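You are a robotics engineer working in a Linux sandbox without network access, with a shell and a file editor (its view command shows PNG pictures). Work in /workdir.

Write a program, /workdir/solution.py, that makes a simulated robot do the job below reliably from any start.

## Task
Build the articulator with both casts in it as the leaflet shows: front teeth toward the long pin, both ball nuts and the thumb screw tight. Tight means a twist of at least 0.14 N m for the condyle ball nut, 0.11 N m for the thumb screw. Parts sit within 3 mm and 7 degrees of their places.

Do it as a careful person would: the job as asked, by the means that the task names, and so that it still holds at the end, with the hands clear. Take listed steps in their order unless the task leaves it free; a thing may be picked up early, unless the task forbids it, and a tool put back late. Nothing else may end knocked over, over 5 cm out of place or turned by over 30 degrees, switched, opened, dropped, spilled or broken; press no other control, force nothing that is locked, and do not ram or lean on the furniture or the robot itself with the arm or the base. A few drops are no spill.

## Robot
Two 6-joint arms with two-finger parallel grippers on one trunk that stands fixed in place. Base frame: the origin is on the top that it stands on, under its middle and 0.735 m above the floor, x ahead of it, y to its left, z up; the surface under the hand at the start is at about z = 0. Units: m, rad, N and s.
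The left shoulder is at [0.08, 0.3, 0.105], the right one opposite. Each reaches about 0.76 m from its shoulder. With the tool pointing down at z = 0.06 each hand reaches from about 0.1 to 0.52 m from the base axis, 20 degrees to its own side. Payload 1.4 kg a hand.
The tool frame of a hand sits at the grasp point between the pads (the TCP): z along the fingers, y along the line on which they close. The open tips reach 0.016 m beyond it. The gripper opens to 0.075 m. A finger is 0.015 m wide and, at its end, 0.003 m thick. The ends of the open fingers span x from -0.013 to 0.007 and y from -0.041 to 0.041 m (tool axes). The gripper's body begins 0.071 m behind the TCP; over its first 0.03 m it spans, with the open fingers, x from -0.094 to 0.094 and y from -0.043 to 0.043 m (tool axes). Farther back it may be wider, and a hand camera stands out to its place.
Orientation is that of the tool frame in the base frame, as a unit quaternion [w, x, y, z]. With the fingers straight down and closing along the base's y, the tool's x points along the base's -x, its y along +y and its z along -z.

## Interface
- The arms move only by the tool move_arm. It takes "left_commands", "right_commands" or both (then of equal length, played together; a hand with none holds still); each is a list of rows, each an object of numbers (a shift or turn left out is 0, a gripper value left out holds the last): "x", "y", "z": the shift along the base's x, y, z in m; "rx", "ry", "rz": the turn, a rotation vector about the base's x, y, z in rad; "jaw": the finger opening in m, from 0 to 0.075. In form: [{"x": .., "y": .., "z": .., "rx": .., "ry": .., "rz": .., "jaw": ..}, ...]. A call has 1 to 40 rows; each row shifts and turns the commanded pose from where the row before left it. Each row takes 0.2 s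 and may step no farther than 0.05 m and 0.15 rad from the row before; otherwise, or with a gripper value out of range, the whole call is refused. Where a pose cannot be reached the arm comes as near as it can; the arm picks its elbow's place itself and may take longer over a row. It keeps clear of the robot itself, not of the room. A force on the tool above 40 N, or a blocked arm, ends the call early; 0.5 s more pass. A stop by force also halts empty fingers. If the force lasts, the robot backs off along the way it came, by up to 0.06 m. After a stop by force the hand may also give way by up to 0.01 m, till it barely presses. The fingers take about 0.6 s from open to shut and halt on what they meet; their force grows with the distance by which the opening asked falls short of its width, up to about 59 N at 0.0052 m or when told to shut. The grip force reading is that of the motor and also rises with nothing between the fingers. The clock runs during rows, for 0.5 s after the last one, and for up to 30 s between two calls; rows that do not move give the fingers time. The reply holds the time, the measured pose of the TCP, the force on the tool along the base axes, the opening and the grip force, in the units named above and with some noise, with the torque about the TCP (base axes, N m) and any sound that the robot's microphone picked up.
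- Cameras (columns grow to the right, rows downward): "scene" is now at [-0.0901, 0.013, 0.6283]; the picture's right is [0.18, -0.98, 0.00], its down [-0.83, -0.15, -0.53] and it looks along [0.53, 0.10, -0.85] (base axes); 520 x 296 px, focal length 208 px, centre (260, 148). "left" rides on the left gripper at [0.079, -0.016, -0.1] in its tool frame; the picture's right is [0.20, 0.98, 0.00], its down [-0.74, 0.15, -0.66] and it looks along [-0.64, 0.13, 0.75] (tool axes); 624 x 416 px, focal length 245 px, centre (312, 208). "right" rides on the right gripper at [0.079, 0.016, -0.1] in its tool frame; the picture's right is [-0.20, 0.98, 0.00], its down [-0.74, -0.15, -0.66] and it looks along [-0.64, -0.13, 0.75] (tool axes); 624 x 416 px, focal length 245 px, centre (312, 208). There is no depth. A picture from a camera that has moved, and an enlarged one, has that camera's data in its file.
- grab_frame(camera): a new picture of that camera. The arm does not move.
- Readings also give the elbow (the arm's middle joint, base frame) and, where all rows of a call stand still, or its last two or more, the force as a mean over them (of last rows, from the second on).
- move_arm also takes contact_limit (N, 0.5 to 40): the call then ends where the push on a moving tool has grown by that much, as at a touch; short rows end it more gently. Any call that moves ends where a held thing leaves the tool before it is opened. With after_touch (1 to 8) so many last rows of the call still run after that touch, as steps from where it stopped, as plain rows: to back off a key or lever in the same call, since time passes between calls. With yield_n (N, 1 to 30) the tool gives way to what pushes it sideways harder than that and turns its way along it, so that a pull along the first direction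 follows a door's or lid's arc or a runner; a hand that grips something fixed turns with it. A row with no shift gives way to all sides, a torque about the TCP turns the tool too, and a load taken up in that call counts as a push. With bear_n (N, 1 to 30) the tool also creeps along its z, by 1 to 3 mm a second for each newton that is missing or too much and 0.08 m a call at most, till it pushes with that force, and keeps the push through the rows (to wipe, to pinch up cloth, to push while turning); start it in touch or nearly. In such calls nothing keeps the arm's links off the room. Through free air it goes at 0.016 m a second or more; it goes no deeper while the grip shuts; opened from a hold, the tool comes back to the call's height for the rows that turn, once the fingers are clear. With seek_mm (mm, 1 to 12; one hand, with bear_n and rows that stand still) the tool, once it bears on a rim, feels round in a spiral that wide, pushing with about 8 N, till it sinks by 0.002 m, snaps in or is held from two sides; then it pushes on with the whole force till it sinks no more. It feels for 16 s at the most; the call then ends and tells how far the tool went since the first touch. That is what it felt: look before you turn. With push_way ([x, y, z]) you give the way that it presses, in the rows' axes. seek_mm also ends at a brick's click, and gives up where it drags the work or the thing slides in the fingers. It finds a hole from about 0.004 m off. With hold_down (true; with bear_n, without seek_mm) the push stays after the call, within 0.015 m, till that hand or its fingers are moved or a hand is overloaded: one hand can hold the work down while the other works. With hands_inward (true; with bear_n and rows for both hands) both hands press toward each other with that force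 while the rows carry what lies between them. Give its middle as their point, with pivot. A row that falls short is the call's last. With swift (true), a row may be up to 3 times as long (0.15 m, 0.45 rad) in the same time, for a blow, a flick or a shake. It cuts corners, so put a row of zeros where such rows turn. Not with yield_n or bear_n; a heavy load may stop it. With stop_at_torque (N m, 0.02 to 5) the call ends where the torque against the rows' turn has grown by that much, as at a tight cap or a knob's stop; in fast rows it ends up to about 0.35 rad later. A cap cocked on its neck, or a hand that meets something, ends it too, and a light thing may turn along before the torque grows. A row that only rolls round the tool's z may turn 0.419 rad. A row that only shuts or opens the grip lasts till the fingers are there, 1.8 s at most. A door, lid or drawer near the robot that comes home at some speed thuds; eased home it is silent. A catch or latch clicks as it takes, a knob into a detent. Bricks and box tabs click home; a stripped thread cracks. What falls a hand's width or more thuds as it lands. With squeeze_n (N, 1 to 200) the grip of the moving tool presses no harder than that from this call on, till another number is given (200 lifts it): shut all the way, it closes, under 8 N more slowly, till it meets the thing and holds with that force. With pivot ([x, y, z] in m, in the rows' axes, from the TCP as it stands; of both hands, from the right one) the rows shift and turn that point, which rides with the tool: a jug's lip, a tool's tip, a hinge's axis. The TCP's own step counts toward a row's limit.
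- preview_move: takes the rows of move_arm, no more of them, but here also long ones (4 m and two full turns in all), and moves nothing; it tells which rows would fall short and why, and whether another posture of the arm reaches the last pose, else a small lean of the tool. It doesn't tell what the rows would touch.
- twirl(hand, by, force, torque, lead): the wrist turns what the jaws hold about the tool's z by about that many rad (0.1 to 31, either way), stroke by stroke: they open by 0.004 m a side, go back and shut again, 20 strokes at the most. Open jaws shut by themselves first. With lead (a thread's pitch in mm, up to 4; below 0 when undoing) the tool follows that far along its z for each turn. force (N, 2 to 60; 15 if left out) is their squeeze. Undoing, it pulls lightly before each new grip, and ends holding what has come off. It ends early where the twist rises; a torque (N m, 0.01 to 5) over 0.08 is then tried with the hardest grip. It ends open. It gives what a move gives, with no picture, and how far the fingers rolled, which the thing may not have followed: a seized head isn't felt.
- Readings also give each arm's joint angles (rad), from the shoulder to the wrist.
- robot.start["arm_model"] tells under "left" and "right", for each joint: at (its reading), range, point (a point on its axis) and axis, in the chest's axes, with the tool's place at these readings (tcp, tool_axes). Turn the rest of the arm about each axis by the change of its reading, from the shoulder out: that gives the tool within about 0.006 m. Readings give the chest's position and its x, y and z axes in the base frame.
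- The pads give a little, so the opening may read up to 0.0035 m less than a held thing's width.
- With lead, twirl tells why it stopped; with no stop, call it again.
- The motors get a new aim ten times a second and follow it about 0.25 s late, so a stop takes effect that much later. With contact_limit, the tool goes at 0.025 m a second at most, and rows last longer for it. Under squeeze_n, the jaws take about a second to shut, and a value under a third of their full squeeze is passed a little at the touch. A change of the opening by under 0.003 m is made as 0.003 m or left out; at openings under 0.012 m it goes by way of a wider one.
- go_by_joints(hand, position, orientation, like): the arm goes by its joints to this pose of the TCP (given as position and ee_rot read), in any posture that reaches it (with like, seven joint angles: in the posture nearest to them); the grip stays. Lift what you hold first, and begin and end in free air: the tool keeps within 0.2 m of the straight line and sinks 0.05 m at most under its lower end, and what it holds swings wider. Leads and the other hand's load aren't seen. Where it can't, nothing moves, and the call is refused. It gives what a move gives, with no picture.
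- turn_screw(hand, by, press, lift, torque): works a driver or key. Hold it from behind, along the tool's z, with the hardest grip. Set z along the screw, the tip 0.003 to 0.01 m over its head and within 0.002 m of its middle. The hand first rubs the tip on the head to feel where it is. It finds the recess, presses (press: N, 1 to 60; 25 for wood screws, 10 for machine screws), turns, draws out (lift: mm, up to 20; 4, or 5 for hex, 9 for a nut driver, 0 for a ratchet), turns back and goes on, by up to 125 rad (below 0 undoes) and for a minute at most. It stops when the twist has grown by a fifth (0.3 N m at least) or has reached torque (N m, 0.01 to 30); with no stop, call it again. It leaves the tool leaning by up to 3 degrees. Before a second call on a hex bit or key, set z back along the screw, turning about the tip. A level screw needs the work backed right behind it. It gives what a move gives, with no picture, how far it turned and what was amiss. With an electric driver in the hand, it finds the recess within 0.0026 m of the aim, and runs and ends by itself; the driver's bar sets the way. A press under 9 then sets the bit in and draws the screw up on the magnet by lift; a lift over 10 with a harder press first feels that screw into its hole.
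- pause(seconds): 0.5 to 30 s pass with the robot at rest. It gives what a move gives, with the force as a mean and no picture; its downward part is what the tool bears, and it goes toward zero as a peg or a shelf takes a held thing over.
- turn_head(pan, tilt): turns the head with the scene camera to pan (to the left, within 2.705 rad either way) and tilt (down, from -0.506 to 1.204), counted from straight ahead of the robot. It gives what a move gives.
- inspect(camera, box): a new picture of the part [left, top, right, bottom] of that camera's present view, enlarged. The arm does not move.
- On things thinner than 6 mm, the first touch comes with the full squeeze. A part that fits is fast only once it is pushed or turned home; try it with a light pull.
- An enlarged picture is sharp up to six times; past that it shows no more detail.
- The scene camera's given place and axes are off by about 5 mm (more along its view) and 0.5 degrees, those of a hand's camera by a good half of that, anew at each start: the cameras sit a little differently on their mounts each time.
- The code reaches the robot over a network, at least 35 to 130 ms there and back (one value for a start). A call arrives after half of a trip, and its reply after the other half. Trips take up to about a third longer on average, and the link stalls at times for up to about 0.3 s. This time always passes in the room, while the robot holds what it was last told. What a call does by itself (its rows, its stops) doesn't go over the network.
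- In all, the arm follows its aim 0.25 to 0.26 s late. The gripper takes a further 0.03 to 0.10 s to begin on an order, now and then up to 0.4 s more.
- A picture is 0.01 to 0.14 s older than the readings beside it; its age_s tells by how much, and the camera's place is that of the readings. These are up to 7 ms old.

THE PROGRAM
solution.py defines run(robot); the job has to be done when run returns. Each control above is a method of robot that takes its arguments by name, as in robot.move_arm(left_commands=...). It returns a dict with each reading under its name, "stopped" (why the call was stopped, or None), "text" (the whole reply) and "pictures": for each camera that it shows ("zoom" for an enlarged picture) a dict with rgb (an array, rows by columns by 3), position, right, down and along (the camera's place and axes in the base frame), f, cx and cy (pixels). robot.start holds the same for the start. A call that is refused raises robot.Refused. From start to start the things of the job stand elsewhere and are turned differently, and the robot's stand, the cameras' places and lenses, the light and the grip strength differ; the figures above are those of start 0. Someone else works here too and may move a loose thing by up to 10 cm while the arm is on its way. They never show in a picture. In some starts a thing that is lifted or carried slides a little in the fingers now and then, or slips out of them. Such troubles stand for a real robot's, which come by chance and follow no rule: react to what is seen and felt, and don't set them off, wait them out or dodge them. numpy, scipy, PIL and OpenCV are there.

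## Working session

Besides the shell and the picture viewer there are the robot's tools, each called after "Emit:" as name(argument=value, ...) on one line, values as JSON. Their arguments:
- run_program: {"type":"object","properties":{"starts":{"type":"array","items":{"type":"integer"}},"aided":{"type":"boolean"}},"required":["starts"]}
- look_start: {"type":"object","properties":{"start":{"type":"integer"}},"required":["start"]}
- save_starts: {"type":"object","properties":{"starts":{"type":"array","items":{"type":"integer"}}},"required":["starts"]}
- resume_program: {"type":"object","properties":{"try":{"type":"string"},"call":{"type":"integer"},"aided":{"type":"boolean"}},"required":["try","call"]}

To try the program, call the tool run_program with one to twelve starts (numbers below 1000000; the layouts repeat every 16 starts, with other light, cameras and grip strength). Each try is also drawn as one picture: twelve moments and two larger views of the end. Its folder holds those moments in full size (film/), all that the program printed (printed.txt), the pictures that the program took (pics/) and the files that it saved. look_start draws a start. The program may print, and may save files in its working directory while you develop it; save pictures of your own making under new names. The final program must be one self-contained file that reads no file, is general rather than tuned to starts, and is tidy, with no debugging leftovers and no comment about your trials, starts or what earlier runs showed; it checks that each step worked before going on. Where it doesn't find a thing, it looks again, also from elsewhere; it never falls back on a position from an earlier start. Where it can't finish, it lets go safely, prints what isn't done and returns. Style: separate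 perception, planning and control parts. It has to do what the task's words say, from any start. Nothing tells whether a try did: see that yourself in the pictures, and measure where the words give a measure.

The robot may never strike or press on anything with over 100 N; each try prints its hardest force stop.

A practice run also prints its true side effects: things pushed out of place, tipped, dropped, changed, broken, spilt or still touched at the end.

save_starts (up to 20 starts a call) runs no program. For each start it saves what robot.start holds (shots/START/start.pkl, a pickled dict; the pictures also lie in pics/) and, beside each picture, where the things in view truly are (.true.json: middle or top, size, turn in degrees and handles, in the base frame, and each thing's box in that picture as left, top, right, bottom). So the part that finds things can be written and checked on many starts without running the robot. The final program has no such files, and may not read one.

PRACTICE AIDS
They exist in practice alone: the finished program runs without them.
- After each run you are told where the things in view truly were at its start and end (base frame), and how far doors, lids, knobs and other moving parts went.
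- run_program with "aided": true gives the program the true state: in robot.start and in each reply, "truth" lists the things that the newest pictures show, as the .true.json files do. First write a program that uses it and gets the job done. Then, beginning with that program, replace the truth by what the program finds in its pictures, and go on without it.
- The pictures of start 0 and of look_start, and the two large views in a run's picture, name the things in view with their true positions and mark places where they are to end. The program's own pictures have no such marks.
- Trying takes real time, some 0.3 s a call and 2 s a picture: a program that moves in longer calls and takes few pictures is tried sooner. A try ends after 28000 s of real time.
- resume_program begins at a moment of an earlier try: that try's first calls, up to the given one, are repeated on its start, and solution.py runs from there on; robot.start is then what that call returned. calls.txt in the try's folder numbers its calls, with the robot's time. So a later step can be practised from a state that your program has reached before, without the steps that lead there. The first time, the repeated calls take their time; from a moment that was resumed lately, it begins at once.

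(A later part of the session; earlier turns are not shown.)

```bash
cd /workdir; ls; ls dev dev/src runs; wc -l dev/*.py dev/src/*.py; cat dev/src/a_geometry.py
```

```text
dev
pics
runs
shots
solution.py
start0
dev:
__pycache__
ba.py
ba2.py
build.py
fing0.py
fing1.py
fitlib.py
hands.pkl
kin0.py
lib.py
rect0.py
rect1.py
shapes_p.py
sheet.py
src
ws.py
x_core.py

dev/src:
a_geometry.py
b_solids.py
d_tracker.py

runs:
002_start1
003_start0
004_start0
005_start0
005_start5
006_start1
   60 dev/ba.py
   41 dev/ba2.py
    3 dev/build.py
   14 dev/fing0.py
   39 dev/fing1.py
   36 dev/fitlib.py
   20 dev/kin0.py
  610 dev/lib.py
   22 dev/rect0.py
   11 dev/rect1.py
   61 dev/shapes_p.py
    9 dev/sheet.py
   35 dev/ws.py
   77 dev/x_core.py
  116 dev/src/a_geometry.py
  127 dev/src/b_solids.py
  367 dev/src/d_tracker.py
 1648 total
"""Builds the dental articulator of the leaflet, with both casts in it.

The file has five parts: geometry, the shapes of the parts, perception, planning and control.
The job itself, step by step, stands at the end.  Lengths are in metres, except in the shape
tables, which are in millimetres.
"""
import math

import cv2
import numpy as np
from scipy.spatial import ConvexHull
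from scipy.spatial.transform import Rotation

cv2.setNumThreads(1)

# =============================================================================================
# Geometry
# =============================================================================================

MM = 0.001
DEG = math.pi / 180
UP = np.array([0.0, 0.0, 1.0])


def rot(vector):
    return cv2.Rodrigues(np.asarray(vector, float))[0]


def rotvec(matrix):
    return Rotation.from_matrix(matrix).as_rotvec()


def rot_x(a):
    c, s = math.cos(a), math.sin(a)
    return np.array([[1, 0, 0], [0, c, -s], [0, s, c]])


def rot_y(a):
    c, s = math.cos(a), math.sin(a)
    return np.array([[c, 0, s], [0, 1, 0], [-s, 0, c]])


def rot_z(a):
    c, s = math.cos(a), math.sin(a)
    return np.array([[c, -s, 0], [s, c, 0], [0, 0, 1]])


def pose(rotation=None, position=None):
    T = np.eye(4)
    if rotation is not None:
        T[:3, :3] = rotation
    if position is not None:
        T[:3, 3] = position
    return T


def inverse(T):
    return pose(T[:3, :3].T, -T[:3, :3].T @ T[:3, 3])


def apply(T, points):
    return np.asarray(points, float) @ T[:3, :3].T + T[:3, 3]


def shifted(T, shift):
    return pose(T[:3, :3], T[:3, 3] + shift)


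def turned(T, vector, about):
    """T turned by a rotation vector about a point, both in T's parent frame."""
    R = rot(vector)
    return pose(R @ T[:3, :3], about + R @ (T[:3, 3] - about))


def step(twist):
    """The pose of a twist (shift, rotation vector)."""
    return pose(rot(twist[3:]), twist[:3])


def twist_of(T):
    return np.r_[T[:3, 3], rotvec(T[:3, :3])]


def difference(A, B):
    """The shift and turn, along the parent's axes, that take pose A to pose B."""
    return np.r_[B[:3, 3] - A[:3, 3], rotvec(B[:3, :3] @ A[:3, :3].T)]


def moved(T, change):
    """The pose that differs from T by a shift and turn along the parent's axes."""
    return pose(rot(change[3:]) @ T[:3, :3], T[:3, 3] + change[:3])


def norm(v):
    return float(np.linalg.norm(v))


def unit(v):
    return v / np.maximum(np.linalg.norm(v, axis=-1, keepdims=True), 1e-12)


def wrap(angle, period=2 * math.pi):
    return (angle + period / 2) % period - period / 2


def yaw_of(T):
    return math.atan2(T[1, 0] - T[0, 1], T[0, 0] + T[1, 1])


def lean_of(T):
    return math.acos(min(1.0, max(-1.0, T[2, 2])))


def spread(shift, turn):
    """A covariance from standard deviations in mm and degrees (one number or three each)."""
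    return np.diag(np.r_[np.ones(3) * shift * MM, np.ones(3) * turn * DEG] ** 2)
```

```bash
cd /workdir/dev; cat src/b_solids.py; cat src/d_tracker.py
```

```text
# =============================================================================================
# Shapes
# =============================================================================================

def circle(radius, x=0.0, y=0.0, sides=40):
    a = np.arange(sides) * 2 * math.pi / sides
    return np.c_[x + radius * np.cos(a), y + radius * np.sin(a)]


def mirrored(half):
    """A whole outline from its left half, listed from the back (+x) to the front."""
    half = np.asarray(half, float)
    return np.r_[half, (half[half[:, 1] > 0] * [1, -1])[::-1]]


def rectangle(x0, x1, y0, y1):
    return np.array([[x1, y0], [x1, y1], [x0, y1], [x0, y0]], float)


def hull_planes(points):
    """Rows (normal, offset) of the convex hull; inside, normal . p + offset is negative."""
    planes = ConvexHull(points).equations
    return planes[np.unique(planes.round(5), axis=0, return_index=True)[1]]


class Solid:
    """A stack of level outlines, bottom first, as the edges that a picture may show of it.

    Each edge has the normals of its two faces.  Creases show from anywhere, other edges only as
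    outline.  `unused` lists the levels whose edges are too vague to be measured.  `blocks` are
    the convex pieces that stand for it where it hides or obstructs other things: outlines, or
    lists of its corners.
    """

    def __init__(self, levels, colour, unused=(), blocks=None, sides=True, creases=True,
                 weight=1.0):
        V = np.array([np.c_[outline, np.full(len(outline), z)] for outline, z in levels]) * MM
        ahead = np.roll(V, -1, axis=1)
        faces = unit(np.cross(ahead[1:] - V[:-1], V[1:] - ahead[:-1]))
        caps = np.broadcast_to(UP, (1,) + V.shape[1:])
        below, above = np.r_[-caps, faces], np.r_[faces, caps]
        used = [k for k in range(len(V)) if k not in unused and k - len(V) not in unused]
        groups = [(V[used], ahead[used], above[used], below[used])]
        if sides:
            groups.append((V[:-1], V[1:], faces, np.roll(faces, 1, axis=1)))
        self.edges = np.concatenate([np.stack(g, 2).reshape(-1, 4, 3) for g in groups])
        n1, n2 = self.edges[:, 2], self.edges[:, 3]
        self.crease = ((n1 * n2).sum(1) < 0.8) & (n1[:, 2] - n2[:, 2] > 0.3) & creases
        self.colour, self.weight = colour, weight
        if blocks is None:
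            self.blocks = [V[:, ::max(1, V.shape[1] // 10)].reshape(-1, 3)]
        else:
            self.blocks = [V[:, b].reshape(-1, 3) if isinstance(b, list) else
                           np.r_[np.c_[b, np.full(len(b), levels[0][1])],
                                 np.c_[b, np.full(len(b), levels[-1][1])]] * MM for b in blocks]


class Rim:
    """The upper edge of a recess: all round for a dark hole, else where its wall is in sight."""

    def __init__(self, outline, z, colour, dark=True, weight=2.0):
        V = np.c_[outline, np.full(len(outline), z)] * MM
        ahead = np.roll(V, -1, axis=0)
        inward = unit(np.cross(UP, ahead - V))
        face = UP + 0 * inward if dark else inward
        self.edges = np.stack([V, ahead, face, unit(face + 0.02 * (inward - UP))], 1)
        self.crease = np.ones(len(V), bool)
        self.colour, self.weight, self.blocks = colour, weight, []


def hole(radius, x, y, z, colour):
    return Rim(circle(radius, x, y, 24), z, colour)


def prism(outline, z0, z1, colour, **options):
    return Solid([(outline, z0), (outline, z1)], colour, **options)


def lathe(profile, colour, x=0.0, y=0.0, **options):
    return Solid([(circle(r, x, y), z) for r, z in profile], colour, **options)


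def peg(radius, x, y, z, height, colour):
    return lathe([(radius, z), (radius, z + 0.6 * height), (0.7 * radius, z + height)], colour,
                 x, y, unused=(0, 1))


class Shape:
    """Several solids as one rigid thing: points along their edges, and their convex blocks."""

    SPACING = 1.0 * MM

    def __init__(self, *solids, spacing=SPACING):
        edges = np.concatenate([s.edges for s in solids])
        length = np.linalg.norm(edges[:, 1] - edges[:, 0], axis=1)
        count = np.maximum(1, np.round(length / spacing)).astype(int)
        index = np.repeat(np.arange(len(edges)), count)
        share = np.concatenate([(np.arange(n) + 0.5) / n for n in count])
        start, end, self.normal1, self.normal2 = edges[index].transpose(1, 0, 2)
        self.points = start + (end - start) * share[:, None]
        self.tangent = unit(end - start)
        self.length = (length / count)[index]

        def per_point(values):
            return np.concatenate([np.broadcast_to(v, len(s.edges))
                                   for s, v in zip(solids, values)])[index]

        self.crease = per_point([s.crease for s in solids])
        self.weight = per_point([s.weight for s in solids])
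        self.colour = per_point([COLOURS.index(s.colour) for s in solids])
        self.solid = per_point(range(len(solids)))
        self.blocks = []
        for k, s in enumerate(solids):
            for block in s.blocks:
                middle = (block.min(0) + block.max(0)) / 2
                radius = np.linalg.norm(block - middle, axis=1).max()
                own = k if len(s.blocks) == 1 else -1
                self.blocks.append((hull_planes(block), middle, radius, own))
        self.corners = edges[:, 0]
        cells = np.round(self.points / (4 * MM)).astype(int)
        self.cloud = self.points[np.unique(cells, axis=0, return_index=True)[1]]
        self.index, self.share, self.edges = index, share, edges


COLOURS = ("none", "blue", "gold", "pink", "orange", "green", "dark", "white")


# =============================================================================================
# Perception
# =============================================================================================

class Body:
    """A rigid thing with an uncertain pose in its parent's frame (the robot's base if none).

    The covariance is that of a twist along the body's own axes.
    """

    def __init__(self, name, shape=None, local=None, cov=None, parent=None):
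        self.name, self.shape, self.parent = name, shape, parent
        self.local = np.eye(4) if local is None else local
        self.cov = cov

    @property
    def T(self):
        return self.local if self.parent is None else self.parent.T @ self.local

    @property
    def position(self):
        return self.T[:3, 3]

    def chain(self):
        return [self] + (self.parent.chain() if self.parent else [])

    def attach(self, parent):
        T = self.T
        self.parent = parent
        self.local = T if parent is None else inverse(parent.T) @ T


def ramp(x, low, high):
    return np.clip((x - low) / (high - low), 0, 1)


class View:
    """One picture, and the body whose frame is that of the camera (right, down, along)."""

    def __init__(self, picture, camera):
        self.camera = camera
        self.f = picture["f"]
        self.centre = np.array([picture["cx"], picture["cy"]]) - 0.5
        self.rgb = np.ascontiguousarray(picture["rgb"][..., :3])
        self.size = np.array(self.rgb.shape[1::-1])
        self.smooth = cv2.GaussianBlur(self.rgb.astype(np.float32), (0, 0), 0.8)
        red, green, blue = cv2.split(np.log(self.smooth + 20))
        chroma = [cv2.GaussianBlur(c, (0, 0), 0.8) for c in (red - green, blue - green)]
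        self.tones = cv2.merge([0.3 * red + 0.5 * green + 0.2 * blue] + chroma)
        self._maps = {}

    def project(self, points):
        p = apply(inverse(self.camera.T), points)
        return p[..., :2] / np.maximum(p[..., 2:], 1e-4) * self.f + self.centre, p[..., 2]

    def on_level(self, pixels, z):
        """Where the rays through these pixels meet the level plane at height z."""
        T = self.camera.T
        flat = (np.atleast_2d(pixels) - self.centre) / self.f
        rays = np.c_[flat, np.ones(len(flat))] @ T[:3, :3].T
        return T[:3, 3] + rays * ((z - T[2, 3]) / rays[:, 2])[:, None]

    def inside(self, pixels, border=0.0):
        return ((pixels >= border) & (pixels <= self.size - 1 - border)).all(-1)

    def colour_map(self, colour):
        """How well each pixel fits a colour, from 0 to 1, after taking out the camera's cast."""
        if colour not in self._maps:
            light, warm, cool = cv2.split(self.tones)
            sample = self.tones[::6, ::6].reshape(-1, 3)
            grey = sample[(np.abs(sample[:, 1:]) < 0.2).all(1)]
            usual = np.median(grey if len(grey) > 50 else sample, axis=0)
            warm = warm - np.clip(usual[1], -0.12, 0.1)
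            cool = cool - np.clip(usual[2], -0.1, 0.1)
            light = light - usual[0]
            plain = ramp(np.hypot(warm, cool), 0.3, 0.18)
            rule = {
                "none": lambda: 0 * light,
                "blue": lambda: ramp(cool - warm, 0.25, 0.5),
                "gold": lambda: ramp(-cool, 0.15, 0.3) * ramp(warm, 0.4, 0.3),
                "pink": lambda: ramp(warm, 0.15, 0.3) * ramp(cool, -0.12, -0.03),
                "orange": lambda: ramp(warm, 0.25, 0.4) * ramp(-cool, 0.1, 0.22),
                "green": lambda: ramp(-warm, 0.07, 0.16) * ramp(cool, 0.08, 0.0),
                "dark": lambda: ramp(-light, 0.05, 0.4) * plain,
                "white": lambda: ramp(light, 0.2, 0.5) * plain}
            self._maps[colour] = rule[colour]().astype(np.float32)
        return self._maps[colour]

    def edge_map(self, scale):
        """Edge strength times the cosine and sine of twice its direction, on a coarser grid."""
        if scale not in self._maps:
            tones = self.tones
            if scale > 1:
                tones = cv2.GaussianBlur(tones, (0, 0), 0.45 * scale)[::scale, ::scale]
            gx, gy = (cv2.Sobel(tones, cv2.CV_32F, *d) / 8 for d in ((1, 0), (0, 1)))
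            xx, yy, xy = (gx * gx).sum(2), (gy * gy).sum(2), (gx * gy).sum(2)
            strength = np.sqrt(xx + yy) + 1e-9
            field = cv2.merge([xx - yy, 2 * xy]) / (strength * (strength + 0.05))[..., None]
            self._maps[scale] = cv2.GaussianBlur(field, (0, 0), 0.8)
        return self._maps[scale]


def hidden(eye, points, bodies, owner=None, solid=None):
    """Which of the points cannot be seen from the eye, since one of the bodies is in the way."""
    out = np.zeros(len(points), bool)
    way = unit(eye - points)
    ends = points + 1.6 * MM * way
    for body in bodies:
        back = inverse(body.T)
        start, stop, ray = apply(back, eye), apply(back, ends), way @ back[:3, :3].T
        grow = -0.3 * MM if body is owner else 0.6 * MM
        for planes, middle, radius, own in body.shape.blocks:
            along = ray @ (middle - start)
            near = ((middle - start) ** 2).sum() - along ** 2 < (radius + grow) ** 2
            if body is owner:
                near &= solid != own
            near = np.flatnonzero(near & ~out)
            if not len(near):
                continue
            a = planes[:, :3] @ start + planes[:, 3] - grow
            b = stop[near] @ planes[:, :3].T + planes[:, 3] - grow
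            with np.errstate(divide="ignore", invalid="ignore"):
                cut = a / (a - b)
            enter = np.where(a > 0, np.where(b > 0, 2.0, cut), 0.0).max(1)
            leave = np.where((a <= 0) & (b > 0), cut, 1.0).min(1)
            out[near[enter < leave]] = True
    return out


class Trace:
    """The edge points of one body that one view should show, and what was found near them."""

    PIXELS_APART = 3.0
    MOST = 320
    CANDIDATES = 3

    def __init__(self, view, body, screens, border=3.0):
        self.view, self.body = view, body
        shape, T = body.shape, body.T
        eye = view.camera.position
        sight = unit(apply(inverse(T), eye) - shape.points)
        facing1, facing2 = (shape.normal1 * sight).sum(1), (shape.normal2 * sight).sum(1)
        outline = (facing1 > 0) != (facing2 > 0)
        index = np.flatnonzero(outline | (shape.crease & (facing1 > 0.1) & (facing2 > 0.1)))
        points = apply(T, shape.points[index])
        pixels, depth = view.project(points)
        keep = view.inside(pixels, border) & (depth > 0.02)
        index, points, pixels, depth = index[keep], points[keep], pixels[keep], depth[keep]
        tangent = shape.tangent[index] @ T[:3, :3].T
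        along = (view.project(points + MM * tangent)[0] - pixels) / MM
        extent = np.linalg.norm(along, axis=1) * shape.length[index]
        apart = max(self.PIXELS_APART, extent.sum() / self.MOST)
        pick = np.flatnonzero(np.diff(np.floor(np.r_[0, np.cumsum(extent)] / apart)) > 0)
        self.in_frame = len(pick)
        pick = pick[~hidden(eye, points[pick], screens, body, shape.solid[index[pick]])]
        self.index, self.pixels, self.depth = index[pick], pixels[pick], depth[pick]
        self.extent = np.maximum(extent[pick], apart)
        self.outline = outline[self.index]
        # The normal in the picture points out of the body, or off the upper of two faces.
        normal = unit(along[pick])[:, ::-1] * [1, -1]
        n1, n2 = shape.normal1[self.index], shape.normal2[self.index]
        down = np.cross(shape.tangent[self.index], n1)
        down *= np.sign((down * n2).sum(1))[:, None]
        outward = np.where(self.outline[:, None], n1 + n2, down) @ T[:3, :3].T
        side = view.project(points[pick] + 0.2 * MM * outward)[0] - self.pixels
        self.normal = normal * np.where((normal * side).sum(1) < 0, -1, 1)[:, None]
        self.per_mm = view.f * MM / np.maximum(self.depth, 1e-3)

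    def __len__(self):
        return len(self.index)

    def search(self, reach):
        """Finds the clearest edges within so many pixels across each expected one."""
        reach = int(math.ceil(reach)) + 2
        across = np.arange(-reach, reach + 0.1, 0.5)
        tangent = self.normal[:, ::-1] * [1, -1]
        grid = self.pixels[:, None] + across[None, :, None] * self.normal[:, None]
        rows = []
        for aside in (-1.6, 0.0, 1.6):
            at = (grid + aside * tangent[:, None]).astype(np.float32)
            rows.append(cv2.remap(self.view.tones, at, None, cv2.INTER_CUBIC,
                                  borderMode=cv2.BORDER_REPLICATE))
        tones = sum(rows) / 3
        linear = np.exp(tones[..., :1] + np.concatenate([0 * tones[..., :1], tones[..., 1:]], 2))
        slope = (linear[:, 4:] - linear[:, :-4]) / 2
        level = cv2.blur(linear, (13, 1))[:, 2:-2]
        change = slope / level
        change[..., 1:] -= change[..., :1]
        strength = np.linalg.norm(change, axis=2)
        sharp = strength * level[..., 0]
        left, mid, right = sharp[:, :-2], sharp[:, 1:-1], sharp[:, 2:]
        peak = np.where((mid > left) & (mid >= right), strength[:, 1:-1], 0)
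        # A top face is lit better than the side under it or the hole in it.
        brighter = change[:, 1:-1, 0] > 0
        peak = np.where(brighter & ~self.outline[:, None], 0.3 * peak, peak)
        best = np.argsort(-peak, axis=1)[:, :self.CANDIDATES]
        left, mid, right, peak = (np.take_along_axis(a, best, 1) for a in (left, mid, right, peak))
        fine = 0.5 * (left - right) / np.minimum(left - 2 * mid + right, -1e-9)
        self.offsets = across[3:-3][best] + 0.5 * np.clip(fine, -1, 1)
        self.clarity = ramp(peak, 0.012, 0.05) * ramp(peak / (peak[:, :1] + 1e-9), 0.08, 0.5)

    def residuals(self, width):
        """Distance in pixels to the likeliest edge found, and the trust in it."""
        pixels = self.view.project(apply(self.body.T, self.body.shape.points[self.index]))[0]
        away = self.offsets - ((pixels - self.pixels) * self.normal).sum(1)[:, None]
        likely = self.clarity * np.exp(-0.5 * (away / np.reshape(width, (-1, 1))) ** 2)
        total = likely.sum(1)
        return (likely * away).sum(1) / (total + 1e-9), total / (total + 0.15)

    def tolerance(self):
        return np.hypot(0.7, 0.3 * self.per_mm)

    def support(self):
        """How well each point lies on an edge of the picture, from 0 to 1."""
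        return np.minimum(1.0, self.residuals(self.tolerance())[1] / 0.8)

    def colour_fit(self):
        """Points just inside the outline, and the colours that they should have."""
        colour = self.body.shape.colour[self.index]
        inset = np.clip(1.5 * self.per_mm, 1.5, 6)[:, None] * self.normal
        return self.pixels - inset, self.pixels + inset, colour

    def shift_scores(self, reach):
        """How well the whole trace fits at each shift within reach: scores and the shifts' axis."""
        scale = 1 if reach <= 12 else 2 if reach <= 30 else 4
        n = int(math.ceil(reach / scale))
        pick = slice(None, None, max(1, len(self) // 120))
        span = np.arange(2 * n + 1)

        def windows(image, pixels):
            image = cv2.copyMakeBorder(image, n + 8, n + 8, n + 8, n + 8, cv2.BORDER_CONSTANT)
            limit = np.array(image.shape[1::-1]) - 2 * n - 1
            x, y = np.clip(np.round(pixels / scale).astype(int) + 8, 0, limit).T
            return image[(y[:, None] + span)[:, :, None], (x[:, None] + span)[:, None, :]]

        nx, ny = self.normal[pick].T
        double = np.c_[nx * nx - ny * ny, 2 * nx * ny].astype(np.float32)
        score = np.einsum("pijk,pk->ij", windows(self.view.edge_map(scale), self.pixels[pick]), double)
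        inner, outer, colour = (a[pick] for a in self.colour_fit())
        for c in np.unique(colour[colour > 0]):
            image = self.view.colour_map(COLOURS[c])[::scale, ::scale]
            score += 0.3 * windows(image, inner[colour == c]).sum(0)
            score -= 0.2 * windows(image, outer[(colour == c) & self.outline[pick]]).sum(0)
        return score / len(nx), (span - n) * scale


class Fit:
    """Brings the poses of the free bodies, cameras among them, into accord with some views."""

    def __init__(self, views, targets, screens, free):
        self.views, self.targets, self.screens = views, targets, screens
        self.free = list(dict.fromkeys(free))
        self.prior = [(b.local.copy(), np.linalg.inv(b.cov)) for b in self.free]
        self.cov = np.zeros((6 * len(self.free),) * 2)
        for k, body in enumerate(self.free):
            self.cov[6 * k:6 * k + 6, 6 * k:6 * k + 6] = body.cov
        self.traces = []

    def trace_all(self):
        traces = [Trace(v, b, self.screens) for v in self.views for b in self.targets]
        self.traces = [t for t in traces if len(t) >= 6]

    def jacobian(self, view, body, points, directions):
        """How far the points go along these directions in the picture, per twist of each body."""
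        T = view.camera.T
        p = apply(inverse(T), points)
        depthwise = -(directions * p[:, :2]).sum(1) / p[:, 2]
        pull = (np.c_[directions, depthwise] * (view.f / p[:, 2:])) @ T[:3, :3].T
        J = np.zeros((len(points), len(self.cov)))
        for sign, chain in ((1, body.chain()), (-1, view.camera.chain())):
            for link in chain:
                if link in self.free:
                    L = link.T
                    force = pull @ L[:3, :3]
                    k = 6 * self.free.index(link)
                    J[:, k:k + 6] += sign * np.c_[force, np.cross(apply(inverse(L), points), force)]
        return J

    def solve(self, equations):
        """One Gauss-Newton step for (jacobian, residual, weight) triples and the priors."""
        H, g = np.zeros_like(self.cov), np.zeros(len(self.cov))
        for k, (body, (local, information)) in enumerate(zip(self.free, self.prior)):
            H[6 * k:6 * k + 6, 6 * k:6 * k + 6] = information
            g[6 * k:6 * k + 6] = -information @ twist_of(inverse(local) @ body.local)
        for J, residual, weight in equations:
            H += J.T @ (J * weight[:, None])
            g += J.T @ (residual * weight)
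        self.cov = np.linalg.inv(H)
        for body, twist in zip(self.free, (self.cov @ g).reshape(-1, 6)):
            body.local = body.local @ step(twist)

    def middle_of(self, trace):
        point = trace.body.shape.points[trace.index].mean(0)
        J = self.jacobian(trace.view, trace.body, apply(trace.body.T, [point, point]), np.eye(2))
        return point, J

    def coarse(self):
        """Slides each body's whole trace over its picture, the clearest first, and follows it."""
        self.trace_all()
        found = []
        for trace in self.traces:
            point, J = self.middle_of(trace)
            doubt = J @ self.cov @ J.T + 4 * np.eye(2)
            reach = min(3.5 * math.sqrt(np.linalg.eigvalsh(doubt)[1]), 130)
            if len(trace) >= 15 and reach > 7:
                score, axis = trace.shift_scores(reach)
                pixel = trace.view.project(apply(trace.body.T, point))[0]
                found.append((trace, point, pixel, score, np.stack(np.meshgrid(axis, axis), -1)))
        taken = []
        while found:
            options = []
            for trace, point, pixel, score, shifts in found:
                J = self.middle_of(trace)[1]
                now = trace.view.project(apply(trace.body.T, point))[0] - pixel
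                doubt = J @ self.cov @ J.T + (9 + trace.per_mm.mean() ** 2) * np.eye(2)
                away = shifts - now
                odds = np.einsum("ijk,kl,ijl->ij", away, np.linalg.inv(doubt), away)
                merit = score * math.sqrt(min(len(trace), 150)) - 0.12 * odds
                best = np.unravel_index(np.argmax(merit), merit.shape)
                options.append((merit[best], shifts[best]))
            k = int(np.argmax([o[0] for o in options]))
            if options[k][0] < 1.0:
                break
            trace, point, pixel = found.pop(k)[:3]
            taken.append((trace, point, pixel + options[k][1]))
            for _ in range(2):
                self.solve([(self.middle_of(t)[1], goal - t.view.project(apply(t.body.T, p))[0],
                             np.full(2, 1 / (4 + t.per_mm.mean() ** 2))) for t, p, goal in taken])

    def equations(self, trace, width):
        residual, trust = trace.residuals(np.maximum(width, trace.tolerance()))
        points = apply(trace.body.T, trace.body.shape.points[trace.index])
        # Neighbouring points err alike: a stretch of some millimetres counts as one measurement.
        share = np.minimum(1.0, trace.extent / np.maximum(4 * trace.per_mm, 8))
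        variance = 0.3 ** 2 + (0.15 * trace.per_mm) ** 2 + (0.3 * width) ** 2
        weight = trust * share * trace.body.shape.weight[trace.index] / variance
        return self.jacobian(trace.view, trace.body, points, trace.normal), residual, weight

    def fine(self, rounds=((9, (5, 3.5, 2.5)), (5, (2.5, 1.5, 1)), (3, (1, 0, 0)))):
        for reach, widths in rounds:
            self.trace_all()
            for trace in self.traces:
                trace.search(reach)
            for width in widths:
                self.solve([self.equations(t, width) for t in self.traces])
        return self

    def run(self):
        self.coarse()
        self.coarse()
        return self.fine()

    def support(self, body):
        """The share of the body's expected edge points that were found, and their number."""
        values = [t.support() for t in self.traces if t.body is body]
        values = np.concatenate(values) if values else np.zeros(0)
        return (float(values.mean()) if len(values) else 0.0), len(values)

    def cov_of(self, body):
        k = 6 * self.free.index(body)
        return self.cov[k:k + 6, k:k + 6]

    def undo(self):
        for body, (local, _) in zip(self.free, self.prior):
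            body.local = local.copy()
```

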